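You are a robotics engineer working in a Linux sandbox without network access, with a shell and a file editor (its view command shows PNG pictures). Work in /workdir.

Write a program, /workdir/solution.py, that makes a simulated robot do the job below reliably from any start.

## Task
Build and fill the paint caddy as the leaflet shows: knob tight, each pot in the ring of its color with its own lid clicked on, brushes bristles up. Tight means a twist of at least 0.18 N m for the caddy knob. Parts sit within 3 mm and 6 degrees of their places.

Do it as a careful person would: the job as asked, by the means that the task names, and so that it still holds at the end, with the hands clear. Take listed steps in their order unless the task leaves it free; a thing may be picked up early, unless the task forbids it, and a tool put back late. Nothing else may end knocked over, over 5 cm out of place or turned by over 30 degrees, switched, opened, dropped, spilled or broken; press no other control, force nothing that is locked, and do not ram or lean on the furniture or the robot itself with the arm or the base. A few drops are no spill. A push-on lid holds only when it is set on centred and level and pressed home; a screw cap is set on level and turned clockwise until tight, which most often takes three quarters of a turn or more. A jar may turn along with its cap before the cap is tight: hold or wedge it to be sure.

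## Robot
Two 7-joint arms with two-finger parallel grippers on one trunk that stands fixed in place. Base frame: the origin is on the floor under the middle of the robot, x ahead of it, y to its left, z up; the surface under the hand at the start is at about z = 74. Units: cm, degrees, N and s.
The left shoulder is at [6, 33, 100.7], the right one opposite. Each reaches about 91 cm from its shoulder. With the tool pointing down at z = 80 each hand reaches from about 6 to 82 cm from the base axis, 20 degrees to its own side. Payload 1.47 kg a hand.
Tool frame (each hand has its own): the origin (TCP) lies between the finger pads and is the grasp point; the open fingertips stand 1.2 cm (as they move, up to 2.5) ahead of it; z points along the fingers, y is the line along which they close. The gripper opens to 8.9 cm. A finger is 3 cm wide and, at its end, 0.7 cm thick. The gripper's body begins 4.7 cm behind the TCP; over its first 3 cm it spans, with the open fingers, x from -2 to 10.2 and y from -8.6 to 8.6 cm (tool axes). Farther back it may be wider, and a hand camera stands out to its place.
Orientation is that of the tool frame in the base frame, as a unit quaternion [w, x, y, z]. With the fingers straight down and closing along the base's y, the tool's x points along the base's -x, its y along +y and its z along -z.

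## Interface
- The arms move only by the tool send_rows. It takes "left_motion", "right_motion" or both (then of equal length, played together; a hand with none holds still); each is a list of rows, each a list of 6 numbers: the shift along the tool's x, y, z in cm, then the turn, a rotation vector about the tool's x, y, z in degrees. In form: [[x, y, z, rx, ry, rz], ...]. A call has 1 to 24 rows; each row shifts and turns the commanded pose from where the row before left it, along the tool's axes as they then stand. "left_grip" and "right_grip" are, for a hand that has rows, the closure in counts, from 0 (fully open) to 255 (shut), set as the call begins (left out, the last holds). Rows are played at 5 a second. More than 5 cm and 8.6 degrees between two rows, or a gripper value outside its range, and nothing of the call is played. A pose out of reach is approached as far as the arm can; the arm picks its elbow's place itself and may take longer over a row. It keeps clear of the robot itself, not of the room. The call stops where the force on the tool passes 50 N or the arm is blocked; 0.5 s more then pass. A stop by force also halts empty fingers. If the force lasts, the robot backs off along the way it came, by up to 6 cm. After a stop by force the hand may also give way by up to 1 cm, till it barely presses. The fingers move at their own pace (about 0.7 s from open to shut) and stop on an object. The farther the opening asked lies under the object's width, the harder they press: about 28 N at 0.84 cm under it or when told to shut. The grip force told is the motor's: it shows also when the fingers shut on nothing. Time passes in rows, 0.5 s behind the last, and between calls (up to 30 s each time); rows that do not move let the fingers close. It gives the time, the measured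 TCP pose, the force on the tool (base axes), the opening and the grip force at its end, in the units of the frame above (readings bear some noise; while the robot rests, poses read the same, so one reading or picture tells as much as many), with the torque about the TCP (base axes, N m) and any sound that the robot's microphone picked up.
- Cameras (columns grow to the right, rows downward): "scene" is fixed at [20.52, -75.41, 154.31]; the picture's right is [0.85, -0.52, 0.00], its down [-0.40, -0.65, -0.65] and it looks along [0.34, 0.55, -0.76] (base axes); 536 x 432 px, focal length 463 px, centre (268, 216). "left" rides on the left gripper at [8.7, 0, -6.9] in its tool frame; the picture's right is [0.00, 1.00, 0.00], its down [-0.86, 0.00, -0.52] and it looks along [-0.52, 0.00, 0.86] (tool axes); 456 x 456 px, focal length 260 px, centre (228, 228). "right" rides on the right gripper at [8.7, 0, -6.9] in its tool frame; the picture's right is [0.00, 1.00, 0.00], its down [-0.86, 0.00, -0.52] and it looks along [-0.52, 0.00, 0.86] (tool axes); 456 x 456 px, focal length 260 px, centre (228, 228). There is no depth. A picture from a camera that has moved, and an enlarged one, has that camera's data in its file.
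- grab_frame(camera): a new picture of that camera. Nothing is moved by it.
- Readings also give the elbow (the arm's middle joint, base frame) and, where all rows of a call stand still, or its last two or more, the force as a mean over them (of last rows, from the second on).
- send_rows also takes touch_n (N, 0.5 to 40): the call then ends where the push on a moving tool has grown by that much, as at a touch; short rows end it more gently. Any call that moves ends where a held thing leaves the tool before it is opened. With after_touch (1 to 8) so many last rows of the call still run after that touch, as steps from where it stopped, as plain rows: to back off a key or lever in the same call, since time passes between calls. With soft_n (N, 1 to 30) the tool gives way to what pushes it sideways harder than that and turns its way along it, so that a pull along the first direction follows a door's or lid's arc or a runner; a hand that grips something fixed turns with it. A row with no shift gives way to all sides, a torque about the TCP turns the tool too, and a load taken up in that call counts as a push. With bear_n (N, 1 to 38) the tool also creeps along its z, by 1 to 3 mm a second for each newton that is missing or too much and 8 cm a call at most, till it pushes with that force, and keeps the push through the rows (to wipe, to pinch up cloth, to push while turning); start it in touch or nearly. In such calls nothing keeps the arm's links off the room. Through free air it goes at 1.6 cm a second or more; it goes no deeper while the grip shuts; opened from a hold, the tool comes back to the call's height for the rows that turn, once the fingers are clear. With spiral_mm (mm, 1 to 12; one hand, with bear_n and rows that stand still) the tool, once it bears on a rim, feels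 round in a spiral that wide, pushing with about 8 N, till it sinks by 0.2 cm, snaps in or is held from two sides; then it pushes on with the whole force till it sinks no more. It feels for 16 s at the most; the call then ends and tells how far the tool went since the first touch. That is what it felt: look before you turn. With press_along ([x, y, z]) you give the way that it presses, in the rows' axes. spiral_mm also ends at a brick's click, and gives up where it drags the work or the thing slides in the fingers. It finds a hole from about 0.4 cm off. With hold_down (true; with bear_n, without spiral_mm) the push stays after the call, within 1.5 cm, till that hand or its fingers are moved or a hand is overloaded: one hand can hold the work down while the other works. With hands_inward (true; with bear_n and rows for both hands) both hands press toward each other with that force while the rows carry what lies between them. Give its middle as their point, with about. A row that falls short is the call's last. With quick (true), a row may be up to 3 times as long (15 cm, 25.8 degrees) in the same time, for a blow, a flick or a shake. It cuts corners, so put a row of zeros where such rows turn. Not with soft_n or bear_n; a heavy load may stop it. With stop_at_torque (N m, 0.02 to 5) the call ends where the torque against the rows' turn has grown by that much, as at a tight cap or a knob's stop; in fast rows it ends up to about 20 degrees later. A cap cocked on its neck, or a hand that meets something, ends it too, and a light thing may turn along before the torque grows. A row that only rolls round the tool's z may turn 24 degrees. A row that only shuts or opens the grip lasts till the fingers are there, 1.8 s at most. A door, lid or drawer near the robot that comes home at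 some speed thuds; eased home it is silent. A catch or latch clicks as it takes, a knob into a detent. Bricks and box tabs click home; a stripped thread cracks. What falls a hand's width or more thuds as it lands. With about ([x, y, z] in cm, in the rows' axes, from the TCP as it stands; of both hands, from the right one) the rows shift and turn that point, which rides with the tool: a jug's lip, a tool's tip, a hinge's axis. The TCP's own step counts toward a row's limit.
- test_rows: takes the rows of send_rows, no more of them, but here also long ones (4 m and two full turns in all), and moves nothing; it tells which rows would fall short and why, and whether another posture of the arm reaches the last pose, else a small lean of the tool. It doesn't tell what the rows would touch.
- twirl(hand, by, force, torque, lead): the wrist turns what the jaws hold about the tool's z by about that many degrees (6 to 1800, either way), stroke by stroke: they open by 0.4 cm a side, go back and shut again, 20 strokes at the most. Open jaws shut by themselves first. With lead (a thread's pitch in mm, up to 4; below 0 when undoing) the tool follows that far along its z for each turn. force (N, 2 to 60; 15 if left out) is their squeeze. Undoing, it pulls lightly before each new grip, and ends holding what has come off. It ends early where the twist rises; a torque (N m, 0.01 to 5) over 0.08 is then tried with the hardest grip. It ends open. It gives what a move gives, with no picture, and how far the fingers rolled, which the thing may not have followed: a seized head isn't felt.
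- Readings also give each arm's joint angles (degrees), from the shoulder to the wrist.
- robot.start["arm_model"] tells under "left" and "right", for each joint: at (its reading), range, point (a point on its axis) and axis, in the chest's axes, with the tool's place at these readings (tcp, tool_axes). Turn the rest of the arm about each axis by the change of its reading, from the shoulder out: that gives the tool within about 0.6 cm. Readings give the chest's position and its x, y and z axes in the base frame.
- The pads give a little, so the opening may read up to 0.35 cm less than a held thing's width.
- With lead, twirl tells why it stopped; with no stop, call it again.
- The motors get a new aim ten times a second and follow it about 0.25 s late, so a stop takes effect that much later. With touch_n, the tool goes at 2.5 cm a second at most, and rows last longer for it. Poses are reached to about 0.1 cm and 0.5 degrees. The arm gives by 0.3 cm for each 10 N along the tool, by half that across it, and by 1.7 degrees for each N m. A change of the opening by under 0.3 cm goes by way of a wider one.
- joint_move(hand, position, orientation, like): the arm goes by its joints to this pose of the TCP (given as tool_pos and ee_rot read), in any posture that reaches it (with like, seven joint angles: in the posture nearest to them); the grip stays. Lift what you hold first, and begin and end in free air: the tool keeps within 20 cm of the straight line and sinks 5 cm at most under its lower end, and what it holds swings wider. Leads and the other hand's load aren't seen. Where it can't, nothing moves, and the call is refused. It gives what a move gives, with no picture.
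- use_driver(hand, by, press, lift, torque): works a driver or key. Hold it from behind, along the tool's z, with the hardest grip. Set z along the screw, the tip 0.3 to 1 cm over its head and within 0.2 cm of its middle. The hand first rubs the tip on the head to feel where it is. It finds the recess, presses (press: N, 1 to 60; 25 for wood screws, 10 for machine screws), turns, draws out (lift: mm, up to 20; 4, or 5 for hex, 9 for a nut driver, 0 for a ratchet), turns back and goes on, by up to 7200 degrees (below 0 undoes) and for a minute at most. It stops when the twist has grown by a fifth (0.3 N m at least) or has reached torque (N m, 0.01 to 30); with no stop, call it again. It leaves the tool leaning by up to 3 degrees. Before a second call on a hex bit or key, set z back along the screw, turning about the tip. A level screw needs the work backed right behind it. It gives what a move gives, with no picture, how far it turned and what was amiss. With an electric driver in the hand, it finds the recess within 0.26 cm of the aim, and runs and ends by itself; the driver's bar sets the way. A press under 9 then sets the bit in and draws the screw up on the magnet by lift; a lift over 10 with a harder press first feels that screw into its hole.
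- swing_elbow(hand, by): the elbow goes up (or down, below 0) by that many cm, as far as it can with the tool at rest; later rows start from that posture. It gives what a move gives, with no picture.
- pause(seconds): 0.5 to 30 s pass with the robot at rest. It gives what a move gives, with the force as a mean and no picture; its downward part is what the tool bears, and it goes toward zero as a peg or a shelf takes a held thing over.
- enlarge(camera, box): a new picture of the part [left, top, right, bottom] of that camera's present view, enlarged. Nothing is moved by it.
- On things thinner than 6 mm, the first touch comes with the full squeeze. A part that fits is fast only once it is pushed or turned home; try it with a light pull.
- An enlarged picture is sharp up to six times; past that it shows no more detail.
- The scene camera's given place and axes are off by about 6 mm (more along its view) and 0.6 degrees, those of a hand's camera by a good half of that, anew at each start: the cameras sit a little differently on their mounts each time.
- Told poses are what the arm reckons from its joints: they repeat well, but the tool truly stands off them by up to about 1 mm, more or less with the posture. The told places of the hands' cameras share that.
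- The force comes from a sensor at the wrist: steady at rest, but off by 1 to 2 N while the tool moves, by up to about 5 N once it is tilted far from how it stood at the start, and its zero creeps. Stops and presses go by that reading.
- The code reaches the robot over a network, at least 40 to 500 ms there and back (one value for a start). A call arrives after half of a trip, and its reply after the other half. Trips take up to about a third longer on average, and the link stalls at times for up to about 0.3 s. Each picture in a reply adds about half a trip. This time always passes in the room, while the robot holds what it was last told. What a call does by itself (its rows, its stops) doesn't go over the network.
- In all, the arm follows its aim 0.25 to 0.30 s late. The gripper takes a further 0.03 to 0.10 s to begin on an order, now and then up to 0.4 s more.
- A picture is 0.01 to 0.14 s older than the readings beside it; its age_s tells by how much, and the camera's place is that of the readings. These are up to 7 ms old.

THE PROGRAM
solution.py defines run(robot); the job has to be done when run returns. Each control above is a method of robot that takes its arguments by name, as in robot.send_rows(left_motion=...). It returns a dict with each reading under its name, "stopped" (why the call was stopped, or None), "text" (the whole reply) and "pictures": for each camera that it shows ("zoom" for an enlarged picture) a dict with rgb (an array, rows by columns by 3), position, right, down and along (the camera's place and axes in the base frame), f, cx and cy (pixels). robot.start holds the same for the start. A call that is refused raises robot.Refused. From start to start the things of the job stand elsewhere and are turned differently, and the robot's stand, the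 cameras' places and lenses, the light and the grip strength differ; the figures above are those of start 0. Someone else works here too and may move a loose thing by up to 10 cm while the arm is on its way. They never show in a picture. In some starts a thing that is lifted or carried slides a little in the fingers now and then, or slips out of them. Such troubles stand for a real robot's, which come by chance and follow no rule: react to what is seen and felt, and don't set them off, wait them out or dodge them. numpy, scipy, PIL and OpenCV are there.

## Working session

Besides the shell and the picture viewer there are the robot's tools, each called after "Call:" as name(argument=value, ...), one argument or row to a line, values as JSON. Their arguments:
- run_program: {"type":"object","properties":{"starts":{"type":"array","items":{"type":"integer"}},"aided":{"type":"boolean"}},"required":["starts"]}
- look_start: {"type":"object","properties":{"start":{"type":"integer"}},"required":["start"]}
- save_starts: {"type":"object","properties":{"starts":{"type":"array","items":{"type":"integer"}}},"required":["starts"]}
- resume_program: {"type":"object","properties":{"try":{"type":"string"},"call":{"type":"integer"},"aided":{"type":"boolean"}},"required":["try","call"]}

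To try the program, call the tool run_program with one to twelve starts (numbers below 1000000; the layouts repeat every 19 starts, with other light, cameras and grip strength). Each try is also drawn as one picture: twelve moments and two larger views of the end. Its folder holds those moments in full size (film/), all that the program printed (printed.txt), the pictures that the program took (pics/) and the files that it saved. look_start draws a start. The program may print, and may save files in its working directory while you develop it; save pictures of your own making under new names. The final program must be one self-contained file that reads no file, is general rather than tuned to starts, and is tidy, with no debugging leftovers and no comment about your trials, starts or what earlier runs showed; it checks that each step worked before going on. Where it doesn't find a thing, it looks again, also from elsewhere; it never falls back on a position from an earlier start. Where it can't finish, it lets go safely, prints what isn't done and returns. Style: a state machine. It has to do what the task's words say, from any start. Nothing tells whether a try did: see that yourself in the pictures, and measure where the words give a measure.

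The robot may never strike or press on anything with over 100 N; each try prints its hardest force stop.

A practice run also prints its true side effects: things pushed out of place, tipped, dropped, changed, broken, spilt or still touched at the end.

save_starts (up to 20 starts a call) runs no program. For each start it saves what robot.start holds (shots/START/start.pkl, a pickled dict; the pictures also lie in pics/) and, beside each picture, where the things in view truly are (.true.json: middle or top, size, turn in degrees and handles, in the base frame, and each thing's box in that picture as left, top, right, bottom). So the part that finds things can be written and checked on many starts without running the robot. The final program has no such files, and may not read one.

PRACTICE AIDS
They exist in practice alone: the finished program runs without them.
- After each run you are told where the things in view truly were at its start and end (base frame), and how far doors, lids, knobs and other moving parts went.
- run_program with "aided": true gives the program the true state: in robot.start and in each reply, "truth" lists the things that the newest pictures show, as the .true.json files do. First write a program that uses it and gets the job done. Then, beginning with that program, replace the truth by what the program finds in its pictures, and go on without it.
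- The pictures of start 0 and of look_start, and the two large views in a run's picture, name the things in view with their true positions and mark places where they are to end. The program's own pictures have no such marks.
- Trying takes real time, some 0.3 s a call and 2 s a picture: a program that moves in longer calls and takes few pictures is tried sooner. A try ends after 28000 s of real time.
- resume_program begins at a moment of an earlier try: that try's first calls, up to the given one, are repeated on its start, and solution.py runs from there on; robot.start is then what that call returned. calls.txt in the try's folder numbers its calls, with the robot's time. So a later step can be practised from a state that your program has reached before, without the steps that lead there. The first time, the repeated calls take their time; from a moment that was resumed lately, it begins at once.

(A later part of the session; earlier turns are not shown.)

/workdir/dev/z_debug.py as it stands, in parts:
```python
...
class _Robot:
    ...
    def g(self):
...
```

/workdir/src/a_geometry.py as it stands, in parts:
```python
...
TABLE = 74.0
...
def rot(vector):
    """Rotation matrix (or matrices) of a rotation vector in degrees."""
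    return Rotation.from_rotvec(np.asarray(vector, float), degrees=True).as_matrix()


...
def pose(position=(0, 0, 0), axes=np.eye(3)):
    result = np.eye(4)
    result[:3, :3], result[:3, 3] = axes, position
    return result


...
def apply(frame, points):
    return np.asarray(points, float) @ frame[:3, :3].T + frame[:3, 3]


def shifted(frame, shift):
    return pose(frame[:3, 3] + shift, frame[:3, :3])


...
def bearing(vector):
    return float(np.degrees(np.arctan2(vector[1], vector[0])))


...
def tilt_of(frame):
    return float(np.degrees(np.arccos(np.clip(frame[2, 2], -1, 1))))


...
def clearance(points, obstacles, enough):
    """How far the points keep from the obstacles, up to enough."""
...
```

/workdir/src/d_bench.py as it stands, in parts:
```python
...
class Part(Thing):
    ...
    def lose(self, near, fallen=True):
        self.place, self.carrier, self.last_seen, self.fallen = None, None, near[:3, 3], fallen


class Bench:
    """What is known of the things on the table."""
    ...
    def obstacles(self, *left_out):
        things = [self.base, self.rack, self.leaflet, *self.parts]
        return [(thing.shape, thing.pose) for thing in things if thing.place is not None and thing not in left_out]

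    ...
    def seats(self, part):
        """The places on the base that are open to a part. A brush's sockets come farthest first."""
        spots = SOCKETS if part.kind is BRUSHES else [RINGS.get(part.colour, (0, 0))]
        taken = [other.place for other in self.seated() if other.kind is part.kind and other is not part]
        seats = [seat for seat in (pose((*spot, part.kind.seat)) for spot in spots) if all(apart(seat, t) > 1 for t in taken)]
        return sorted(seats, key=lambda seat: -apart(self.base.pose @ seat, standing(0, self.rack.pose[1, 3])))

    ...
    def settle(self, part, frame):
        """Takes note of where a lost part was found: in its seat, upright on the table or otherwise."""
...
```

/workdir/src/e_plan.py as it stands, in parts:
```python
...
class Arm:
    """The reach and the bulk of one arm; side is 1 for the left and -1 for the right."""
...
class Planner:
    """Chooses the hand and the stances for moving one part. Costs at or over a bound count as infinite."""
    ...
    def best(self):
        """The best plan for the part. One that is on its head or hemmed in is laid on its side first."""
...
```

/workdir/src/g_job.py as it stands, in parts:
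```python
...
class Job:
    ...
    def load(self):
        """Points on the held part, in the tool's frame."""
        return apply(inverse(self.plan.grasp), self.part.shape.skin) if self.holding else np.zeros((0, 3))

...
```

```bash
cd /workdir && cat src/g_job.py
```

```text
# ------------------------------------------------------------------------------------- the job

class State(Enum):
    SURVEY = auto()         # look over the table
    CALIBRATE = auto()      # find how the hand cameras sit, then the parts
    CHOOSE = auto()         # plan the leaflet's next step
    SEARCH = auto()         # look for a part whose place is not known
    FIND_BASE = auto()      # look for the base after it was moved
    APPROACH = auto()       # go over the part and see that it is still there
    GRASP = auto()
    UNSCREW = auto()        # take off a knob that did not go on properly
    LIFT = auto()           # raise the part and see how it is held
    CARRY = auto()
    ALIGN = auto()          # measure the held part and its seat, and line them up
    INSERT = auto()
    TIGHTEN = auto()
    RELEASE = auto()
    CHECK = auto()          # see that the part sits in its place
    PRESS = auto()          # push home a lid that did not click
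    INSPECT = auto()        # look at the finished caddy from three sides
    RECOVER = auto()        # free the hand after a step that did not work
    FINISH = auto()


# x, y and yaw of the left hand as it looks over the table; the right hand's are mirrored
STATIONS = ((45, 31, 0), (68, 31, 0), (56, 9, 0))
MORE_STATIONS = ((36, 14, 0), (52, 46, 0), (66, 16, -35), (62, 40, 40))
TILES = [np.array([x, y, TABLE]) for x in (42, 66) for y in (-42, -16, 10, 36)]
HIGH = 21.0                             # a height over the table that clears the caddy and the brushes
KNOB_TURNS = ((1800, 0.25), (900, 0.25), (900, 0.25), (900, 0.2))       # angles and torques (N m) to try
NUDGES = (0.0, 0.0, 0.18, -0.18)        # how far a part is set off its seat at each try
MOST_SETBACKS, MOST_SETBACKS_A_PART, MOST_STEPS = 30, 7, 900


class Job:
    def __init__(self, robot):
        self.robot, self.bench = robot, Bench()
        self.hands = [Hand(robot, "left"), Hand(robot, "right")]
        self.survey_views = {hand: [] for hand in self.hands}
        self.hand, self.plan, self.part, self.holding = self.hands[0], None, None, False
        self.retries = self.setbacks = self.inspections = 0
        self.faults = []

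    def run(self, state=State.SURVEY):
        for _ in range(MOST_STEPS):
            try:
                state = getattr(self, state.name.lower())()
            except (Trouble, self.robot.Refused) as trouble:
                state = self.setback(trouble)
            if state is State.FINISH:
                break
        self.finish()

    def retry(self, state, trouble):
        """Goes back to a state, unless that has been done too often in a row."""
        self.retries += 1
        if self.retries >= len(NUDGES):
            raise Trouble(trouble)
        return state

    def setback(self, trouble):
        print(f"Trouble: {trouble}")
        self.setbacks, self.retries = self.setbacks + 1, 0
        if self.part:
            self.part.setbacks += (self.hand.tool,)
        if self.setbacks > MOST_SETBACKS or self.part and len(self.part.setbacks) > MOST_SETBACKS_A_PART:
            self.faults.append(str(trouble))
            return State.FINISH
        return State.FIND_BASE if isinstance(trouble, BaseMoved) else State.RECOVER

    # ---- moving

    def load(self):
        """Points on the held part, in the tool's frame."""
        return apply(inverse(self.plan.grasp), self.part.shape.skin) if self.holding else np.zeros((0, 3))

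    def at_level(self, tool, level, opening):
        """The pose, raised or lowered till the lowest point of the hand and its load is at level."""
        lowest = apply(tool, np.vstack([gripper_skin(round(opening, 1)), self.load()]))[:, 2].min()
        return self.hand.drawn_in(shifted(tool, Z * (level - lowest)))

    def rise_to(self, level):
        goal = self.at_level(self.hand.tool, level, self.hand.opening)
        if goal[2, 3] > self.hand.tool[2, 3]:
            self.hand.move(goal)

    def travel(self, goal, opening=None):
        """Takes the hand, with the part that it holds, to goal by a way that is clear."""
        hand = self.hand
        hand.raise_elbow()
        legs = hand.route(hand.tool, goal, max(opening or 0, hand.opening), self.bench.obstacles(), self.load())
        if legs is None:
            raise Trouble(f"the {hand.name} hand has no clear way")
        up, over, down = legs
        hand.move(*up, up[-1], *over, over[-1], *down, opening=opening)
        hand.raise_elbow()

    def park(self, hand):
        self.hand = hand
        if not hand.is_at(hand.home, 3, 15):
            self.travel(hand.home)
        if hand.elbow_swing > 35:
            hand.unwind(hand.home)

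    def take_turn(self, hand):
        """Gets the other hand out of this one's way."""
        self.park(next(other for other in self.hands if other is not hand))
        self.hand = hand
        if hand.elbow_swing > 50:
            self.park(hand)

    def views_round(self, centre, radius):
        """Goes to three sides of a point on the table, and yields a picture from each."""
        hand, centre = self.hand, np.array([*centre[:2], TABLE])
        for roll, lean in ((-110, 0), (0, 20), (110, 0)):
            axes = attitude(bearing(centre - hand.shoulder) + roll * hand.side, lean)
            for level in TABLE + HIGH + np.arange(0, 13, 4):
                goal = self.at_level(pose(centre - 6 * axes[:, 2], axes), level, hand.opening)
                body = np.vstack([hand.body(goal, FULL_OPENING), apply(goal, self.load())])
                if hand.strain(goal) < np.inf and clearance(body, self.bench.obstacles(), 2) > 1.5:
                    self.travel(goal, None if self.holding else FULL_OPENING)
                    yield hand.look(centre + np.vstack([circle(0, radius), circle(3, radius)]))
                    break

    def grip(self):
        """The tool's pose that grips the part where it is now, as nearly as can be in the planned way."""
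        frames = [self.part.pose @ turn for turn in self.part.shape.symmetries]
        return min(frames, key=lambda frame: angle_between(frame, self.plan.start)) @ self.plan.grasp

    def tool_at(self, height):
        """The tool's pose that has the held part over its target, its underside at this height."""
        target = self.plan.target
        return shifted(target, (target[:3, 2] if self.plan.carrier else Z) * (height - self.plan.seat)) @ self.plan.grasp

    # ---- measuring

    def holds(self):
        return self.hand.opening > 0.5 * self.part.kind.width

    def sight(self, view, span):
        """Measures where the part is, within span of where it was. It is lost if it is not there."""
        part = self.part
        turn = 12 if part.fallen else 9 * bool(part.shape.period)
        sway = 1.0 * (part.fallen or part.kind is BRUSHES)
        pivot = pose(apply(part.pose, Z * (part.shape.height / 2 if part.fallen else part.kind.high)))
        match = locate(view, part.shape, part.pose, (span, span, 0, 0, 0, turn), (0.5, 0.5, 0.07, sway, sway, turn / 3),
                       pivot, self.bench.obstacles(part))
        if match.support < 0.5 or match.seen < 0.3:
            part.lose(part.pose, part.fallen)
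        elif part.fallen:
            self.bench.settle(part, match.pose)
        else:
            part.put(standing(*apply(match.pose, Z * part.kind.high)[:2], yaw_of(match.pose), part.pose[2, 3]))
        if part.carrier is self.bench.rack:
            part.hole = part.place
        return part.place is not None

    def measure_base(self, view=None):
        base = self.bench.base
        view, others = view or self.hand.look(base.bounds()), self.bench.obstacles(base)
        if self.holding:
            others.append((self.part.shape, view.tool @ inverse(self.plan.grasp)))
        match = locate(view, BASE, on_table(base.pose), (0.8, 0.8, 0, 0, 0, 3), (0.5, 0.5, 0.07, 0.1, 0.1, 2), others=others)
        if match.support < 0.5:
            raise BaseMoved("the base is not where it was")
        base.place = match.pose

    def measure_hold(self, first=False):
        """Measures how the held part lies between the fingers, and tells whether it was seen.

        One picture tells little about depth, so a slide or a swing is believed only if it fits clearly better.
        """
        shape, kind, others = self.part.shape, self.part.kind, self.bench.obstacles()
        view = self.hand.look(Thing(shape, self.hand.tool @ inverse(self.plan.grasp)).bounds(0.7))
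        frame = view.tool @ inverse(self.plan.grasp)
        pivot = pose(apply(view.tool, Z * (fingertip(kind.width) - 0.7)), attitude(bearing(view.tool[:3, 1]) + 90))
        slender = kind is BRUSHES
        aside, sway = (0.1, 1.0 * first) if slender else (0.3, 0.0)
        options = [(0.0, locate(view, shape, frame, (0, 0, 0.4, 0, 0, 0), (aside, 0.1, 0.3, 0.3, sway, 0), pivot, others))]
        if not first:
            options.append((-0.03, support([view], shape, frame, others)))
        for doubt, shift, swing in ((0.05, 1.6, 0), (0.07, 0.6, 9), (0.1, 1.6, 40)):
            if max(match.support for _, match in options) < 0.85:
                spans, play = (shift, 0, shift, 0, swing, 0), (0.3, 0.1, 0.3, 0.3, 3 * bool(swing), 0)
                options.append((doubt + 0.03 * slender, locate(view, shape, frame, spans, play, pivot, others)))
        match = likeliest(options)
        if match.support > 0.45:
            self.plan.grasp = inverse(match.pose) @ view.tool
        return match.support > 0.45

    def seat_match(self, view, part):
        """A part on the base laid over a picture, with its pose given in the frame of its seat."""
        pivot, others = part.pose @ pose(Z * part.shape.height / 2), self.bench.obstacles(part)
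        turn = 2 * bool(part.shape.period)
        match = likeliest([(0.0, locate(view, part.shape, part.pose, (0.2, 0.2, 0, 0, 0, 0), (0.1, 0.1, 0.05, 0.5, 0.5, turn), pivot, others)),
                           (0.05, locate(view, part.shape, part.pose, (0.2, 0.2, 0.9, 0, 0, 0), (0.05, 0.05, 0.5, 2, 2, turn), pivot, others))])
        return replace(match, pose=inverse(part.pose) @ match.pose)

    # ---- states: finding things

    def survey(self):
        for self.hand in self.hands:
            self.hand.rise(self.hand.home[2, 3] - self.hand.tool[2, 3])
            self.hand.unwind(self.hand.home)
        for stations in (STATIONS, MORE_STATIONS):
            for self.hand, views in self.survey_views.items():
                for x, y, yaw in stations:
                    self.hand.move(pose((x, BENCH[:, 1].mean() + y * self.hand.side, 109), attitude(yaw * self.hand.side, 20)))
                    views += self.hand.scan()
                self.hand.move(self.hand.home)
            views = [view for views in self.survey_views.values() for view in views]
            found = best_of(find_base, views), best_of(find_rack, views)
            if all(found):
                self.bench.base.place, self.bench.rack.place = (on_table(match.pose) for match in found)
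                self.bench.leaflet.place = find_leaflet(views, self.bench.base.pose)
                return State.CALIBRATE
        self.faults.append("the base or the brush rack is not found")
        return State.FINISH

    def calibrate(self):
        base = self.bench.base
        for hand in self.hands:
            if not hand.calibrated:
                self.take_turn(hand)
                error = mount_error_from(list(self.views_round(base.pose[:3, 3], BASE.radius + 1.5)), base.pose)
                if error is None:
                    raise BaseMoved(f"the {hand.name} camera does not see the base where it was")
                hand.mount_error = error
                self.measure_base()
                hand.calibrated = True
            for view in self.survey_views[hand]:
                view.remount(hand.mount_error)
        self.bench.note([view for views in self.survey_views.values() for view in views])
        return State.CHOOSE

    def search(self):
        part, bench = self.part, self.bench
        near = bench.base.pose[:3, 3] if part.last_seen is None else part.last_seen
        for centre in [near, *sorted(TILES, key=lambda tile: np.linalg.norm(tile - near))]:
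            self.take_turn(min(self.hands, key=lambda hand: np.linalg.norm(hand.shoulder - centre) - 8 * (hand is self.hand)))
            views = []
            for view in self.views_round(centre, 16):
                views.append(view)
                bench.note([view])
                if part.place is not None:
                    return State.CHOOSE
            if len(views) > 1 and bench.retrieve(part, views, centre):
                return State.CHOOSE
        self.faults.append(f"the {part} is not found")
        return State.FINISH

    def find_base(self):
        base = self.bench.base
        self.rise_to(TABLE + HIGH)
        for centre in [base.pose[:3, 3], *sorted(TILES, key=lambda tile: apart(pose(tile), base.pose))[:3]]:
            for view in self.views_round(centre, BASE.radius + 11):
                match = find_base(view, self.bench.seated())
                if match:
                    base.place = on_table(match.pose)
                    return State.CARRY if self.holding else State.CHOOSE
        raise Trouble("the base is not found")

    # ---- states: moving a part

    def choose(self):
        bench, missing = self.bench, self.bench.missing()
        if bench.base.place is None:
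            return State.SURVEY
        if not all(hand.calibrated for hand in self.hands):
            return State.CALIBRATE
        if not missing:
            return State.INSPECT
        self.part = next((part for part in missing if part.place is None), missing[0])
        if self.part.place is None:
            return State.SEARCH
        self.plan = (next_plan(bench, self.hands, [part for part in missing if part.kind is self.part.kind])
                     or clearing_plan(bench, self.hands, self.part))
        if self.plan is None:
            self.part.lose(self.part.pose, self.part.fallen)
            raise Trouble(f"no hand can get at the {self.part}")
        self.part = self.plan.part
        return State.APPROACH

    def approach(self):
        part, planned = self.part, self.plan.start @ self.plan.grasp
        self.take_turn(self.plan.hand)
        self.travel(self.at_level(planned, max(part.top, TABLE + CRUISE) + 1.5, part.gape), part.gape)
        view = self.hand.look()
        self.bench.note([view])
        if self.sight(view, 2.0):
            room = clearance(self.hand.body(self.grip(), part.gape), self.bench.obstacles(part), 1)
            if room > 0.1 and np.linalg.norm(self.grip()[:3, 3] - planned[:3, 3]) < 1 and angle_between(self.grip(), planned) < 12:
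                return State.GRASP
        return self.retry(State.CHOOSE, f"the {part} is not where it was seen")

    def grasp(self):
        hand, part = self.hand, self.part
        hand.move(self.at_level(self.grip(), part.top + 1.2, hand.opening))
        if not self.sight(hand.look(part.bounds(1.5)), 0.8):
            return State.CHOOSE
        grip, opening = self.grip(), hand.opening
        on_stud = part.kind is KNOBS and apart(part.pose, self.bench.base.pose) < 0.5 and part.top > TABLE + STUD_TOP
        hand.move(self.at_level(grip, part.top + 1.2, opening))
        part.lose(part.pose, part.fallen)
        if hand.feel([shifted(grip, Z * min(hand.tool[2, 3] - grip[2, 3], 3.0)), grip], 5) and not hand.is_at(grip, 0.3, 2):
            raise Trouble(f"the fingers met something on their way down to the {part}")
        hand.set_jaws(0)
        if abs(hand.opening - part.kind.width) > 0.4:
            hand.set_jaws(opening)
            raise Trouble(f"the fingers did not close on the {part}")
        self.holding, self.retries = True, 0
        return State.UNSCREW if on_stud else State.LIFT

    def unscrew(self):
        for _ in range(3):
            self.hand.twirl(-1800)
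            if self.hand.opening < KNOBS.width + 0.1:
                return State.LIFT
        self.holding = False
        raise Trouble("the knob does not come off")

    def lift(self):
        lowest = apply(self.hand.tool, self.load())[:, 2].min()
        self.rise_to(max(lowest + 2.5, TABLE + (CRUISE if self.part.kind is BRUSHES else 0)))
        if not self.holds():
            raise Trouble(f"the {self.part} has slipped out")
        self.measure_hold(first=True)
        return State.CARRY

    def carry(self):
        if self.plan.final:
            _, seat = Planner(self.bench, self.hands, self.part).on_base(self.hand, self.plan.grasp)
            if seat is None:
                raise Trouble(f"the {self.part} cannot be put in as it is held")
            self.plan.place = seat
        self.travel(self.tool_at(self.plan.gates[0] + 2.5))
        return State.ALIGN

    def align(self):
        hand, plan = self.hand, self.plan
        for gap in (2.5, 0.9) if plan.carrier else (2.5,):
            if not hand.is_at(self.tool_at(plan.gates[0] + gap), 0.5, 2):
                hand.move(self.tool_at(plan.gates[0] + gap))
            before = plan.grasp
            if not self.holds() or not self.measure_hold() and plan.final:
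                raise Trouble(f"the {self.part} is not seen in the hand")
            if angle_between(before, plan.grasp) > 5 or np.linalg.norm(before[:3, 3] - plan.grasp[:3, 3]) > 0.5:
                return self.retry(State.CARRY, f"the {self.part} keeps sliding in the fingers")
            if plan.final:
                self.measure_base()
        if plan.final and self.part.kind is KNOBS:
            slip = inverse(grasps_from_above(KNOBS)[0][1]) @ plan.grasp
            if np.hypot(*slip[:2, 3]) > 0.2 or abs(slip[2, 3]) > 0.5 or tilt_of(slip) > 3:
                raise Trouble("the knob sits askew in the fingers")
        return State.INSERT

    def insert(self):
        hand, plan, kind = self.hand, self.plan, self.part.kind
        snaps, screws = plan.final and kind is LIDS, plan.final and kind is KNOBS
        end = release_height(kind, plan.grasp) if plan.final else plan.seat
        bottom = end if end > plan.seat else plan.seat - (0.6 if snaps or not plan.carrier else 0.3)
        heights = [plan.gates[0] + 0.9]
        while heights[-1] > bottom:
            near = any(-0.5 < heights[-1] - level < 0.75 for level in (*plan.gates, plan.seat))
            heights.append(max(heights[-1] - (0.12 if near else 0.45), bottom))
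        nudge = NUDGES[self.retries] * heading(bearing(hand.tool[:3, 1]) + 90)
        way = [shifted(self.tool_at(height), nudge) for height in heights]
        hand.move(way[0])
        hand.heard = ""
        hand.feel(way[1:], 11 if snaps else 6 if kind.gates[0] == STUD_TOP and plan.final else 4)
        if not self.holds():
            raise Trouble(f"the {self.part} has slipped out")
        enough = STUD_TOP + 0.1 * (self.retries - 1) if screws else end + (0.3 if snaps else 0.55 if plan.carrier else 1.2)
        if hand.tool[2, 3] < self.tool_at(enough)[2, 3] or snaps and "snap" in hand.heard:
            self.part.fast = snaps and "snap" in hand.heard
            return State.TIGHTEN if screws else State.RELEASE
        self.rise_to(TABLE + plan.gates[0] + 2.5)
        return self.retry(State.ALIGN, f"the {self.part} does not go into its place")

    def tighten(self):
        stopped = next(filter(None, (self.hand.twirl(by, torque=torque) for by, torque in KNOB_TURNS)), "")
        self.holding, self.part.fast = False, "torque asked" in stopped
        if not self.part.fast:
            self.part.lose(self.plan.target)
            raise Trouble("the knob does not get tight")
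        return State.RELEASE

    def release(self):
        hand, part = self.hand, self.part
        if hand.opening < part.kind.width + NARROW_GAP:
            hand.set_jaws(part.kind.width + NARROW_GAP)
        part.place, part.carrier, part.fallen = self.plan.place, self.plan.carrier, tilt_of(self.plan.target) > 45
        self.holding, self.retries = False, 0
        self.rise_to(max(part.top, TABLE + self.plan.gates[0]) + 2.0)
        return State.CHECK if self.plan.final else State.CHOOSE

    # ---- states: making sure

    def check(self):
        part = self.part
        self.measure_base()
        match = self.seat_match(self.hand.look(part.bounds(1.0)), part)
        if match.support > 0.4 and part.kind is LIDS and not part.fast and LIDS.is_home(shifted(match.pose, -Z * match.pose[2, 3]), 1.5):
            return State.PRESS
        if match.support < 0.4 or not part.kind.is_home(match.pose):
            part.lose(part.pose)
            raise Trouble(f"the {part} is not seen in its place")
        return State.CHOOSE

    def press(self):
        hand, part = self.hand, self.part
        hand.set_jaws(0)
        tips = apply(hand.tool, gripper_skin(0.0))
        on_lid = shifted(hand.tool, apply(part.pose, Z * LID.height) - tips[tips[:, 2] < tips[:, 2].min() + 0.1].mean(0))
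        hand.move(shifted(on_lid, Z * 1.8))
        part.fast = hand.feel([shifted(on_lid, Z * gap) for gap in np.arange(1.7, -1.5, -0.12)], 25)
        hand.move(shifted(on_lid, Z * 2.5), opening=part.gape)
        return self.retry(State.CHECK, f"the {part} cannot be pressed home")

    def inspect(self):
        self.part, self.inspections = None, self.inspections + 1
        verdicts = {part: [] for part in self.bench.seated() if part.kind in (KNOBS, LIDS, BRUSHES)}
        for view in self.views_round(self.bench.base.pose[:3, 3], BASE.radius + 1.5):
            self.measure_base(view)
            for part, verdict in verdicts.items():
                match = self.seat_match(view, part)
                if match.seen > 0.25:
                    verdict.append(match.support > 0.45 and part.kind.is_home(match.pose, 1.5))
        amiss = [part for part, verdict in verdicts.items() if verdict and not any(verdict) or not (part.fast or part.kind is BRUSHES)]
        for part in amiss:
            part.lose(part.pose)
        return State.CHOOSE if amiss and self.inspections < 3 else State.FINISH

    def recover(self):
        hand, part = self.hand, self.part
        hand.send([hand.STILL] * 3)
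        if self.holding and self.holds():
            plan = Planner(self.bench, self.hands, part).set_aside(hand, self.plan.grasp)
            if plan is None:
                raise Trouble(f"there is no place to put the {part} down")
            self.plan = plan
            return State.CARRY
        if self.holding:
            self.holding = False
            part.lose(hand.tool @ inverse(self.plan.grasp))
        self.rise_to(TABLE + HIGH)
        return State.CHOOSE

    def let_go(self):
        """Sets a part that is still held straight down."""
        hand = self.hand
        if self.holding:
            hand.feel([shifted(hand.tool, -Z * depth) for depth in np.arange(0.3, hand.tool[2, 3] - TABLE, 0.3)], 5)
            hand.set_jaws(self.part.gape)
            self.holding = False
            self.rise_to(TABLE + HIGH)

    def finish(self):
        for step in (self.let_go, *(partial(self.park, hand) for hand in sorted(self.hands, key=lambda hand: hand is not self.hand))):
            try:
                step()
            except (Trouble, self.robot.Refused) as trouble:
                self.faults.append(str(trouble))
        if self.bench.missing():
            self.faults.append("not in place: " + ", ".join(map(str, self.bench.missing())))
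        print("Not done: " + "; ".join(self.faults) if self.faults else "The caddy is built and filled.")


def run(robot):
    Job(robot).run()
```

```bash
cd /workdir && cat dev/z_debug.py dev/t7.py dev/lib.py dev/stat.py dev/brief.sh dev/ed.py dev/v.py; ls runs | tail -30
```

```text
# ---- development tail
import pickle as _pk, time as _time, traceback as _tb
np.set_printoptions(precision=2, suppress=True, linewidth=220)
_D = {'t': 0.0, 'f': None, 'pic': 0, 'truth': {}, 'job': None}
def _log(*a):
    if _D['f'] is None: _D['f'] = open('log.txt', 'w')
    print(f"{_D['t']:6.1f}", *a, file=_D['f'], flush=True)
def _things(r):
    t = r.get('truth') or []
    return t['things'] if isinstance(t, dict) else t
class _Robot:
    def __init__(s, r): s.r = r; s.start = r.start; s.Refused = r.Refused; s.n = 0
    def __getattr__(s, name):
        f = getattr(s.r, name)
        def call(**kw):
            s.n += 1
            try: r = f(**kw)
            except s.r.Refused as e:
                _log(f'   #{s.n}', name, 'REFUSED', e); raise
            _D['t'] = r.get('time_s', _D['t'])
            if name in ('grab_frame', 'enlarge'):
                _D['pic'] = s.n; _D['truth'][s.n] = _things(r); return r
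            h = kw.get('hand') or ('left' if 'left_motion' in kw else 'right')
            if h + '_tool_pos' in r:
                extra = [l[:70] for l in r['text'].split('\n') if l.startswith(('heard', 'fingers', 'strokes'))]
                opts = {k: v for k, v in kw.items() if not k.endswith('motion') and k not in ('hand', 'position', 'orientation', 'like')}
                _log(f'   #{s.n}', name[:5], h[0], len(kw.get(h + '_motion', [])), opts or '', 'p', r[h + '_tool_pos'], 'F', r[h + '_wrist_force'], 'M', r[h + '_moment'][2], 'o', r[h + '_opening'], 'ez', r[h + '_elbow'][2], 'J', [round(j) for j in r[h + '_joint angles']], (r['stopped'] or '')[:110], extra or '')
            return r
        return call
def _truth_of(part):
    for x in _D['truth'].get(_D['pic'], []):
        if part and part.kind.name.split()[-1] in x['name'] and (part.kind not in (POTS, LIDS) or part.colour in x['name']) and 'rack' not in x['name']:
            _log('  truth', {k: v for k, v in x.items() if k not in ('box', 'handles')})
def _wrap_state(name):
    f = getattr(Job, name)
    def g(self):
        _log(name.upper(), self.part or ''); c = _time.process_time()
        out = f(self)
        if name == 'choose' and out is State.APPROACH:
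            p = self.plan
            _log('  plan', p.part, p.hand.name, 'cost', round(p.cost, 1), 'lean', round(bearing((-p.grasp[2, 2], p.grasp[0, 2]))), 'at', p.start[:3, 3], 'tilt', round(tilt_of(p.start)), 'yaw', round(yaw_of(p.start)), '->', round(yaw_of(p.target)), 'base' if p.final else 'table', 'cpu', round(_time.process_time() - c, 1))
        if name == 'calibrate':
            _log('  mounts', [h.mount_error for h in self.hands], 'parts', [(str(p), None if p.place is None else p.pose[:2, 3].round(1).tolist()) for p in self.bench.parts])
        if name == 'search':
            p = self.part
            _log('  found', p, None if p.place is None else ('middle', apply(p.pose, Z * p.shape.height / 2), 'axis', p.pose[:3, 2], 'fallen', p.fallen, 'carrier', p.carrier is not None), 'cpu', round(_time.process_time() - c, 1)); _truth_of(p)
        _D.setdefault('states', []).append((self.robot.n, out.name, _snapshot(self)))
        return out
    setattr(Job, name, g)
_F = ('fast', 'fallen', 'last_seen', 'setbacks', 'hole')
def _snapshot(j):
    b = j.bench; T = [b.base, b.rack, b.leaflet] + b.parts; ix = lambda t: None if t is None else T.index(t)
    p = j.plan
    return dict(things=[(t.place, ix(t.carrier)) for t in T], extra=[{k: getattr(t, k) for k in _F} for t in b.parts], mounts=[h.mount_error for h in j.hands], skews=[h.skew for h in j.hands], hand=j.hands.index(j.hand), part=ix(j.part), holding=j.holding,
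                plan=None if p is None else dict(vars(p), part=ix(p.part), hand=j.hands.index(p.hand), carrier=ix(p.carrier)))
def _restore(j, s):
    b = j.bench; T = [b.base, b.rack, b.leaflet] + b.parts; th = lambda i: None if i is None else T[i]
    for t, (pl, c) in zip(T, s['things']): t.place, t.carrier = pl, th(c)
    for t, e in zip(b.parts, s['extra']): vars(t).update(e)
    for h, m, k in zip(j.hands, s['mounts'], s['skews']): h.mount_error, h.skew, h.calibrated = m, k, True
    j.hand = j.hands[s['hand']]; j.part, j.holding = th(s['part']), s['holding']
    if s['plan']: j.plan = Plan(**dict(s['plan'], part=th(s['plan']['part']), hand=j.hands[s['plan']['hand']], carrier=th(s['plan']['carrier'])))
for _s in State:
    if _s is not State.FINISH: _wrap_state(_s.name.lower())
_names = {id(v): k for k, v in list(globals().items()) if isinstance(v, Shape)}
_locate = locate
def locate(view, shape, frame, spans, play, pivot=None, others=(), keep=3):
    m = _locate(view, shape, frame, spans, play, pivot, others, keep)
    if hasattr(view, 'n') and not _D.get('quiet') and shape is not RACK and _D['job'].bench.leaflet.place is not None:
        d = turn_of(m.pose @ inverse(frame))
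        _log(f'      fit {_names.get(id(shape))} pic#{view.n} s{m.support:.2f} v{m.seen:.2f} at', m.pose[:3, 3], 'shift', m.pose[:3, 3] - frame[:3, 3], 'turn', d, 'tilt', round(tilt_of(m.pose), 1))
        _D.setdefault('fits', []).append(dict(n=view.n, shape=_names.get(id(shape)), frame=frame, pose=m.pose, spans=spans, play=play, pivot=pivot, others=[(_names.get(id(s)), f) for s, f in others]))
    return m
_seat = Job.seat_match
def _seat2(self, view, part):
    _D['quiet'] = True; m = _seat(self, view, part); _D['quiet'] = False; views = [view]
    _log(f'      fit {_names.get(id(part.shape))} pic#{views[0].n} s{m.support:.2f} v{m.seen:.2f} at', (part.pose @ m.pose)[:3, 3], 'shift', m.pose[:3, 3], 'turn', turn_of(m.pose), 'tilt', round(tilt_of(m.pose), 1))
    for v in views: _D.setdefault('fits', []).append(dict(n=v.n, shape=_names.get(id(part.shape)), frame=part.pose, pose=part.pose @ m.pose, others=[(_names.get(id(s)), f) for s, f in self.bench.obstacles(part)]))
    return m
Job.seat_match = _seat2
_lsq = least_squares
def least_squares(*a):
    r = _lsq(*a); _log('      mount cost', round(r.cost, 1), len(r.fun)); return r
_ff = find_fallen
def find_fallen(views, shape, colour, around, others, hunches):
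    c = _time.process_time()
    r = _ff(views, shape, colour, around, others, hunches)
    _D.setdefault('fallen', []).append(dict(ns=[v.n for v in views], shape=_names[id(shape)], colour=colour, around=around, others=[(_names.get(id(s)), f) for s, f in others], hunches=hunches, result=r))
    _log('      fallen', [v.n for v in views], None if r is None else r[:3, 3], 'cpu', round(_time.process_time() - c, 1))
    return r
_look = Hand.look
def _look2(self, points=None, box=None):
    v = _look(self, points, box); v.n = _D['pic']
    _D.setdefault('views', {})[v.n] = dict(hand=self.name, told=v.told, f=v.f, centre=v.centre, opening=v.opening, mount=self.mount_error)
    return v
Hand.look = _look2
_hold = Job.measure_hold
def _hold2(self, first=False):
    g = self.plan.grasp; _D['quiet'] = True; r = _hold(self, first); _D['quiet'] = False; a, b = inverse(g), inverse(self.plan.grasp)
    _log(f'      hold: pic#{_D["pic"]}', _D['opts'], 'origin in tool', b[:3, 3], 'change', b[:3, 3] - a[:3, 3], 'turn', turn_of(b @ inverse(a)), r)
    tool = _D['views'][_D['pic']]['told'] @ inverse(CAMERA)
    _D.setdefault('fits', []).append(dict(n=_D['pic'], shape=_names[id(self.part.shape)], frame=tool @ a, pose=tool @ b, hold=first, others=[(_names.get(id(s)), f) for s, f in self.bench.obstacles()]))
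    return r
_likeliest = likeliest
def likeliest(options):
    _D['opts'] = 's ' + '/'.join(f'{m.support:.2f}' for _, m in options); return _likeliest(options)
Job.measure_hold = _hold2
_setback = Job.setback
def _setback2(self, trouble):
    _log('TROUBLE', trouble, '|', self.hand.reply['text'][-400:].replace('\n', ' | '))
    self.robot.grab_frame(camera='scene'); _log('  scene pic', self.robot.n); _truth_of(self.part)
    return _setback(self, trouble)
Job.setback = _setback2
def run(robot):
    j = _D['job'] = Job(_Robot(robot))
    try:
        if 'MAIN' in globals(): MAIN(j)
        else: j.run()
    except Exception:
        _log(_tb.format_exc()); print(_tb.format_exc()[-900:])
    finally:
        _pk.dump({k: _D.get(k) for k in ('states', 'fits', 'views', 'truth', 'fallen')}, open('log.pkl', 'wb'))
exec(open('/workdir/dev/lib.py').read())
L=pickle.load(open('/workdir/dev/layouts.pkl','rb'))
arms=[Arm(1),Arm(-1)]
def lean_of(g): return round(bearing((-g[2,2],g[0,2])))
for s in map(int,sys.argv[1:]):
    d=L[s]; B=Bench(); B.base.place,B.rack.place,B.leaflet.place=d['base'],d['rack'],d['leaflet']
    for p,f in zip(B.parts,d['parts']): p.place=f
    t0=time.time(); out=[]
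    while B.missing():
        kind=B.missing()[0].kind; cands=[p for p in B.missing() if p.kind is kind]
        pl=next_plan(B,arms,cands) or clearing_plan(B,arms,cands[0])
        if not pl:
            p=cands[0]
            out.append(f'\n    !!{p} at {p.pose[:2,3].round()}\n'); p.place,p.carrier=B.seats(p)[0],B.base; continue
        p=pl.part; kind=p.kind
        goal=shifted(pl.target,Z*(pl.gates[0]-pl.seat+2.5))@pl.grasp
        O=B.obstacles(p)
        r=pl.hand.route(pl.start@pl.grasp,goal,kind.width,O,apply(inverse(pl.grasp),p.shape.skin))
        c1=clearance(pl.hand.body(pl.start@pl.grasp,p.gape),O,2); c2=clearance(pl.hand.body(shifted(pl.target,Z*(release_height(kind,pl.grasp)-kind.seat)*pl.final)@pl.grasp,kind.width+NARROW_GAP),O,2)
        if pl.cost>5 or not r or min(c1,c2)<.45: out.append(f"{p.colour[0]+kind.name[0]}{'LR'[pl.hand.side<0]}{lean_of(pl.grasp)}{'' if pl.final else '>'}:{pl.cost:.1f}({c1:.1f},{c2:.1f})"+(f"/{r[0][-1][2,3]-pl.grasp[2,3]-TABLE:.0f}" if r else '/NOROUTE'))
        p.place,p.carrier=pl.place,pl.carrier
    print(s,B.base.pose[:2,3].round(),round(time.time()-t0),'s',' '.join(out),flush=True)
import glob,pickle,json,sys,time,os
for _f in sorted(glob.glob('/workdir/src/[a-y]_*.py')): exec(compile(open(_f).read(),_f,'exec'))
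np.set_printoptions(precision=2,suppress=True,linewidth=200)
def logviews(run,err=None):
    out={}
    for d in pickle.load(open(f'/workdir/runs/{run}/log.pkl','rb')):
        if d['cam']=='scene': continue
        out[d['name']]=View(d,d['st'][d['cam']+'_opening'],np.zeros(6) if err is None else np.array(err[d['cam']]))
        out[d['name']].hand=d['cam']
    return out
def truth(s):
    T={};n=0;seen=set()
    for f in glob.glob(f'/workdir/shots/{s%19}/pics/*.true.json'):
        for t in json.load(open(f))['things']:
            k=t['name']
            if k=='chubby brush':
                if tuple(t['centre']) in seen: continue
                seen.add(tuple(t['centre'])); k=f'brush {n}'; n+=1
            T[k]=standing(*t['centre'][:2],t['yaw'],t['foot_top_z'][0])
    return T
def overlay(v,items,k=1,others=(),mask=False):
    im=cv2.resize(v.rgb,None,fx=k,fy=k,interpolation=cv2.INTER_CUBIC).copy()
    if mask:
        m=cv2.resize(v.free,None,fx=k,fy=k,interpolation=cv2.INTER_NEAREST)<.5; im[m]=im[m]//2+np.array([60,0,60],np.uint8)
    for it in items:
        shape,fr=it[:2]
        P,_,_=edges_of(v,shape,fr,others)
        if not len(P): continue
        for u in (v.project(P)+.5)*k-.5:
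            c,r=int(round(u[0])),int(round(u[1]))
            if 0<=c<im.shape[1]-1 and 0<=r<im.shape[0]-1: im[r:r+(2 if k>1 else 1),c:c+(2 if k>1 else 1)]=(0,255,0)
        if len(it)>2:
            u=v.project(fr[:3,3])*k; cv2.putText(im,it[2],(int(u[0])+8,int(u[1])-10),0,.4,(255,255,0),1)
    return im
def sheet(ims,out='/tmp/a.png',cols=4):
    ims=list(ims)
    while len(ims)%cols: ims.append(0*ims[0])
    cv2.imwrite(out,np.vstack([np.hstack(ims[i:i+cols]) for i in range(0,len(ims),cols)])[:,:,::-1])
class Run:
    def __init__(s,name):
        s.name=name; s.d=pickle.load(open(f'/workdir/runs/{name}/log.pkl','rb'))
        s.files=sorted((f for f in glob.glob(f'/workdir/runs/{name}/pics/*.png') if 'scene' not in f and '/000_' not in f),key=lambda f:int(os.path.basename(f).split('_')[0]))
        assert len(s.files)==len(s.d['views']),(len(s.files),len(s.d['views']))
    def view(s,n):
        f=s.files[sorted(s.d['views']).index(n)]; m=s.d['views'][n]; t=m['told']
        pic=dict(rgb=cv2.imread(f)[:,:,::-1],f=m['f'],cx=m['centre'][0]+.5,cy=m['centre'][1]+.5,position=t[:3,3],right=t[:3,0],down=t[:3,1],along=t[:3,2])
        return View(pic,m['opening'],m['mount'])
    def fits(s,n): return [f for f in s.d['fits'] if f['n']==n]
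    def show(s,n,k=1):
        v=s.view(n); im=overlay(v,[(globals()[f['shape']],f['pose']) for f in s.fits(n)[-1:]],k,[(globals()[a],b) for f in s.fits(n)[-1:] for a,b in f['others']])
        cv2.putText(im,str(n),(4,14),0,.5,(255,255,0),1); return im
import re,sys,numpy as np
for run in sys.argv[1:]:
    L=open(f'/workdir/runs/{run}/log.txt').read().split('\n'); state=''; print('==',run); plans=[]; last=None
    for l in L:
        m=re.match(r'\s*([\d.]+) ([A-Z_]+) ?(.*)',l)
        if m and m[2]!='TROUBLE':
            if m[2]=='ALIGN' and state.startswith('INSERT'): print(m[1],'JAM',m[3])
            if m[2] in('SEARCH','PRESS','FIND_BASE','LOOK_FOR'): print(m[1],m[2],m[3])
            if m[2]=='CHOOSE' and state.startswith('APPROACH'): print(m[1],'REPLAN',m[3])
            state=m[2]+' '+m[3]
        t=l[:6]
        num=lambda s:np.array([float(x) for x in s.split()])
        if 'TROUBLE' in l: print(l[:110])
        if ' truth ' in l and 'brush' not in l: print(re.sub(r"'size.*'yaw",'yaw',l)[:150])
        if 'Traceback' in l or 'Error' in l or 'REFUSED' in l: print(l[:200])
        m=re.search(r'hold: .*change \[(.*?)\] turn \[(.*?)\]',l)
        if m and (np.linalg.norm(num(m[1]))>.17 or np.linalg.norm(num(m[2]))>1.5): print(t,'SLIDE',state,num(m[1]),num(m[2]))
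        m=re.search(r'plan (.*) (left|right) cost ([\d.]+) lean (-?\d+).* (base|table)',l)
        if m and (float(m[3])>5.5 or m[5]=='table'): print(t,'plan',m.groups())
        m=re.search(r'fit (\w+) pic#(\d+) s([\d.]+) v([\d.]+) .*shift \[(.*?)\] turn \[(.*?)\] tilt ([\d.]+)',l)
        if m and not state.startswith(('CALIB','SEARCH')):
            sh,tu=num(m[5]),num(m[6])
            if float(m[3])<.6 or state.startswith(('CHECK','INSPECT')) and (np.linalg.norm(sh)>.2 or np.linalg.norm(tu)>2) or m[1]=='BASE' and (np.linalg.norm(sh)>.35 or abs(tu[2])>.6): print(t,state,'fit',m[1],m[2],m[3],m[4],sh,tu)
        if 'twirl' in l: print(t,'twirl',re.sub(r'F \[.*J \[.*?\]','',l[l.index(' p ['):])[:150])
        m=re.search(r"heard: ([^']*)",l)
        if m and m[1]!='snap': print(t,state,'heard',m[1])
        m=re.search(r'J \[(.*?)\]',l)
        if m and abs(int(m[1].split(',')[2]))>45 and last!=state: print(t,state,'J',m[1]); last=state
    print('snaps',sum('heard: snap' in l for l in L),'swings',sum(' swing ' in l for l in L),'joint moves',sum(' joint ' in l for l in L))
#!/bin/sh
# compact view of a log between two patterns / line numbers
sed 's/ M [-0-9.]* o / o /; s/ez [0-9.]* J \[[^]]*\]//; s/send_ //; s/the force on the tool changed by as much as was asked.*commanded pose now[^[]*/TOUCH /' "$1" | cut -c1-${W:-170}
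def sub(path, old, new, count=1):
    path = '/workdir/' + path
    s = open(path).read()
    assert s.count(old) >= 1, (path, old)
    open(path, 'w').write(s.replace(old, new, count))
def between(path, start, end, new):
    """Replaces from the first 'start' up to (not including) the next 'end' (None: end of file)."""
    path = '/workdir/' + path
    s = open(path).read()
    a = s.index(start); b = len(s) if end is None else s.index(end, a + len(start))
    open(path, 'w').write(s[:a] + new + s[b:])
exec(open('/workdir/dev/lib.py').read())
r=Run(sys.argv[1]); ims=[r.show(int(n)) for n in sys.argv[2:]]
sheet(ims,cols=min(len(ims),3))
009_start12
010_start0
010_start1
010_start2
010_start3
011_start10
011_start11
011_start13
011_start14
011_start15
011_start17
011_start4
011_start5
011_start6
011_start7
011_start8
011_start9
012_start12
013_start12
013_start4
014_start12
015_start19
015_start21
015_start25
015_start27
016_start27
017_start16
017_start18
017_start25
017_start30
```

```bash
cd /workdir && export OMP_NUM_THREADS=1 && (python3 dev/t7.py 0 1 2 3 4 5 > /tmp/t7a.txt 2>&1 & python3 dev/t7.py 6 7 8 9 10 11 > /tmp/t7b.txt 2>&1; wait); cut -c1-260 /tmp/t7a.txt /tmp/t7b.txt
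```

```text
0 [60. -6.] 17 s 
1 [63. -2.] 18 s gpL10:5.4(2.0,0.5)/10 ypL10:5.8(2.0,0.5)/10 glR0:5.1(2.0,0.7)/10
2 [ 62. -12.] 19 s gkL22>:5.3(2.0,2.0)/8 gpL0>:6.0(2.0,2.0)/8
3 [ 61. -13.] 18 s 
4 [57.  3.] 20 s 
5 [62.  1.] 23 s 
6 [ 60. -11.] 22 s ypR10:5.9(2.0,0.9)/10 opL15>:6.0(2.0,2.0)/8
7 [60.  2.] 18 s 
8 [62.  3.] 18 s gsL-30:5.1(2.0,0.6)/17 blR18>:5.9(1.9,2.0)/20
9 [56. -7.] 17 s 
10 [59. -8.] 17 s gpL10:5.8(2.0,0.5)/10
11 [62.  1.] 36 s gpL50:6.5(2.0,0.5)/8 blR-10:5.6(1.5,0.7)/18
```

```bash
cd /workdir && cat > dev/t8.py <<'E'
exec(open('/workdir/dev/lib.py').read())
L=pickle.load(open('/workdir/dev/layouts.pkl','rb'))
arms=[Arm(1),Arm(-1)]
def lean_of(g): return round(bearing((-g[2,2],g[0,2])))
def bench(s,k):
    d=L[s]; B=Bench(); B.base.place,B.rack.place,B.leaflet.place=d['base'],d['rack'],d['leaflet']
    for p,f in zip(B.parts,d['parts']): p.place=f
    for p in B.parts[:k]: p.place,p.carrier=B.seats(p)[0],B.base
    return B
def chain(B,p):
    out=[]
    for n in range(5):
        t0=time.time(); pl=Planner(B,arms,p).best()
        if not pl: return out+[f'NONE({time.time()-t0:.0f}s)']
        out.append(f"{'LR'[pl.hand.side<0]}{lean_of(pl.grasp)}:{pl.cost:.1f}->{'base' if pl.final else 'rack' if pl.carrier else round(tilt_of(pl.target))}({time.time()-t0:.0f}s)")
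        if pl.final: return out
        p.place,p.carrier,p.fallen=pl.place,pl.carrier,tilt_of(pl.target)>45
    return out+['LOOP']
if __name__=='__main__':
  rng=np.random.default_rng(int(sys.argv[1]))
  for k,tilt in eval(sys.argv[2]):
    for rep in range(3):
        s=rng.choice(sorted(L)); B=bench(s,k); p=B.parts[k]
        src=p.pose; p.lose(src)
        for _ in range(200):
            u=rng.uniform(); c=src[:2,3]*(1-u)+B.base.pose[:2,3]*u+rng.normal(0,3,2)
            axes=rot(Z*rng.uniform(0,360))@rot(Y*tilt)
            f=pose((*c,TABLE),axes)@pose(-Z*p.shape.height/2); f=shifted(f,Z*(TABLE-apply(f,p.shape.skin)[:,2].min()))
            room=clearance(apply(f,p.shape.skin),B.obstacles(p),9)
            if room>0.1: break
        B.settle(p,f)
        print(s,p,tilt,c.round(),'room',round(room,1),chain(B,p),flush=True)
E
export OMP_NUM_THREADS=1; (timeout 560 python3 dev/t8.py 1 "[(0,90),(1,180),(2,90),(3,90),(3,180),(4,90),(4,180)]" > /tmp/t8a.txt 2>&1 & timeout 560 python3 dev/t8.py 2 "[(10,180),(12,180),(15,180),(16,90),(17,90),(19,90)]" > /tmp/t8b.txt 2>&1; wait); cut -c1-220 /tmp/t8a.txt /tmp/t8b.txt
```

```text
7 grey spacer 90 [52. 18.] room 5.0 ['L60:4.1->base(1s)']
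8 grey spacer 90 [36. 35.] room 5.6 ['L-45:5.6->base(0s)']
7 grey spacer 90 [54. 19.] room 4.2 ['L-40:6.0->base(1s)']
13 black brush holder 180 [40. 11.] room 8.3 ['L150:8.4->90(1s)', 'L45:4.2->base(0s)']
7 black brush holder 180 [69. 15.] room 1.1 ['L-135:9.2->90(2s)', 'R45:3.7->base(0s)']
7 black brush holder 180 [71. 19.] room 4.4 ['R-135:22.5->90(2s)', 'R-30:8.2->base(0s)']
14 brown carrying grip 90 [66. 27.] room 5.4 ['L50:3.1->base(1s)']
3 brown carrying grip 90 [74. 11.] room 4.2 ['L-55:5.6->base(0s)']
17 brown carrying grip 90 [47. 11.] room 2.4 ['R50:5.4->base(1s)']
17 gold knob 90 [65. 10.] room 1.3 ['NONE(5s)']
17 gold knob 90 [57. 27.] room 0.9 ['NONE(8s)']
14 gold knob 90 [51. 19.] room 3.8 ['L60:6.2->0(0s)', 'R0:1.1->base(0s)']
11 gold knob 180 [51. 14.] room 5.3 ['R-130:10.9->90(7s)', 'L-40:6.9->0(0s)', 'R0:1.8->base(0s)']
2 gold knob 180 [67.  2.] room 3.1 ['L145:9.8->90(13s)', 'L50:4.9->0(0s)', 'R0:1.3->base(0s)']
1 gold knob 180 [75. -2.] room 1.1 ['NONE(31s)']
13 red pot 90 [70.  2.] room 3.9 ['R50:7.4->0(2s)', 'R0:2.2->base(1s)']
8 red pot 90 [65. 20.] room 0.7 ['L60:14.9->0(2s)', 'L0:2.0->base(1s)']
9 red pot 90 [58. 16.] room 5.4 ['L-40:6.2->0(4s)', 'L0:2.5->base(1s)']
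9 red pot 180 [55. 15.] room 5.6 ['L-130:13.7->90(21s)', 'L50:6.4->0(4s)', 'L0:2.5->base(2s)']
2 red pot 180 [63.  7.] room 2.8 ['L-130:15.0->90(28s)', 'L-35:7.1->0(3s)', 'R0:2.6->base(1s)']
11 red pot 180 [74.  7.] room 1.3 ['L145:23.8->90(46s)', 'R50:6.7->0(3s)', 'L-10:2.7->base(1s)']
14 red lid 180 [ 52. -36.] room 2.4 ['R-130:8.8->90(18s)', 'R-45:5.2->base(1s)']
4 red lid 180 [73. -0.] room 1.6 ['L145:10.8->90(33s)', 'R-50:4.0->base(1s)']
7 red lid 180 [ 54. -10.] room 0.5 ['R145:12.1->90(40s)', 'L50:2.6->base(1s)']
14 yellow lid 180 [ 66. -21.] room 0.5 ['R-130:7.2->90(32s)', 'L50:2.8->base(1s)']
8 yellow lid 180 [ 57. -17.] room 7.6 ['R-125:10.1->90(15s)', 'L50:6.4->0(1s)', 'R0:1.9->base(1s)']
11 yellow lid 180 [50. -4.] room 0.7 ['L-130:7.3->90(33s)', 'R50:3.1->base(1s)']
17 purple lid 180 [ 56. -55.] room 8.1 ['R-130:6.0->90(20s)', 'R50:2.7->base(1s)']
8 purple lid 180 [45. -6.] room 6.7 ['L-130:6.5->90(14s)', 'L50:2.7->base(1s)']
8 purple lid 180 [52. -7.] room 2.7 ['R-130:6.5->90(19s)', 'L50:2.9->base(1s)']
1 teal brush 90 [ 71. -27.] room 0.8 ['NONE(22s)']
5 teal brush 90 [ 58. -19.] room 2.4 ['L-55:6.0->base(2s)']
0 teal brush 90 [ 62. -19.] room 1.7 ['R-75:9.8->90(18s)', 'L55:2.7->base(1s)']
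9 teal brush 90 [ 55. -20.] room 0.8 ['R-50:7.1->base(2s)']
9 teal brush 90 [ 55. -20.] room 0.6 ['NONE(17s)']
0 teal brush 90 [ 61. -18.] room 0.7 ['NONE(17s)']
2 teal brush 90 [ 69. -22.] room 1.3 ['NONE(9s)']
2 teal brush 90 [ 66. -24.] room 1.5 ['R75:9.2->90(5s)', 'R50:2.1->base(0s)']
4 teal brush 90 [65. -6.] room 1.7 ['R89:15.9->90(3s)', 'L-50:2.3->base(1s)']
```

```bash
cd /workdir && ls runs/016_start27 dev | head -60; tail -25 runs/016_start27/solution.py | cut -c1-220; grep -n "TROUBLE\|SEARCH\|found" runs/017_start25/log.txt | cut -c1-200 | head -12
```

```text
dev:
b2.py
base.py
brief.sh
build.sh
e1.py
e2.py
e3.py
e4.py
e5.py
ed.py
h1.py
k1.py
layouts.pkl
lib.py
m1.py
m2.py
m3.py
meas.py
mont.py
p0.py
p1.py
s1.py
stat.py
t4.py
t7.py
t8.py
v.py
z_debug.py

runs/016_start27:
calls.txt
film
film.png
pics
printed.txt
solution.py
        hand.set_jaws(max(hand.opening, part.kind.width + RELEASE_GAP))
        hand.move(hand.drawn_in(shifted(hand.tool, Z * max(TABLE + 24 - hand.tool[2, 3], 0))))
        self.bench.note([hand.look()])
        return State.CHOOSE

    def finish(self):
        for hand in self.hands:
            try:
                self.park(hand)
            except (Trouble, self.robot.Refused) as trouble:
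                self.faults.append(str(trouble))
        if self.bench.missing():
            self.faults.append("not in place: " + ", ".join(map(str, self.bench.missing())))
        print("Not done: " + "; ".join(self.faults) if self.faults else "The caddy is built and filled.")


def run(robot):
    Job(robot).run()

def run(robot):
    for tq in (0.3, 0.36, 0.44, 0.55):
        r = robot.twirl(hand='left', by=90, torque=tq, lead=1.0)
        t = robot.grab_frame(camera='left')['truth']
        t = t['things'] if isinstance(t, dict) else t
        print(tq, r['stopped'], [l for l in r['text'].split('\n') if not l.startswith(('left', 'right', 'chest'))], [(x['name'], x['yaw'], x['foot_top_z']) for x in t if x['name'] in ('caddy base', 'caddy knob')])
63: 125.6 TROUBLE the base is not where it was | 0.4, -0.1, 0.2] | right_mean force: [-0.35, -0.1, 0.13] | right_moment: [0.02, -0.07, 0.01] | right_opening: 2.28 | right_gripper_force: 27.6 | right_j
537: 768.1 TROUBLE the right hand did not get where it was sent (stopped in row 14 (right hand): the held thing left the tool; the commanded pose is now the measured one) | orce: 21.2 | right_joint an
544: 770.5 SEARCH orange lid
561: 791.4   found orange lid ('middle', array([ 73.04, -45.81,  74.63]), 'axis', array([ 0.03, -0.04, -1.  ]), 'fallen', True, 'carrier', False) cpu 4.6
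595: 825.1 TROUBLE no hand can get at the orange lid | : [-0.4, -0.1, 0.4] | right_mean force: [-0.46, -0.3, 0.4] | right_moment: [0.02, -0.05, 0.01] | right_opening: 5.08 | right_gripper_force: 0.0 |
602: 831.4 SEARCH orange lid
621: 852.0   found orange lid ('middle', array([ 73.03, -45.79,  74.57]), 'axis', array([ 0.02, -0.01, -1.  ]), 'fallen', True, 'carrier', False) cpu 3.9
624: 852.0 TROUBLE no hand can get at the orange lid | .494, 0.869, 0.0] | right_wrist_force: [-0.3, 0.0, -0.3] | right_moment: [0.01, -0.06, 0.01] | right_opening: 8.88 | right_gripper_force: 0.0 | r
631: 861.0 SEARCH orange lid
649: 885.4   found orange lid ('middle', array([ 73.02, -45.81,  74.57]), 'axis', array([ 0.02, -0.02, -1.  ]), 'fallen', True, 'carrier', False) cpu 3.8
652: 885.4 TROUBLE no hand can get at the orange lid | 0.493, 0.87, -0.001] | right_wrist_force: [-0.3, -0.1, 0.6] | right_moment: [0.01, -0.05, 0.01] | right_opening: 8.88 | right_gripper_force: 0.1 
659: 894.1 SEARCH orange lid
```

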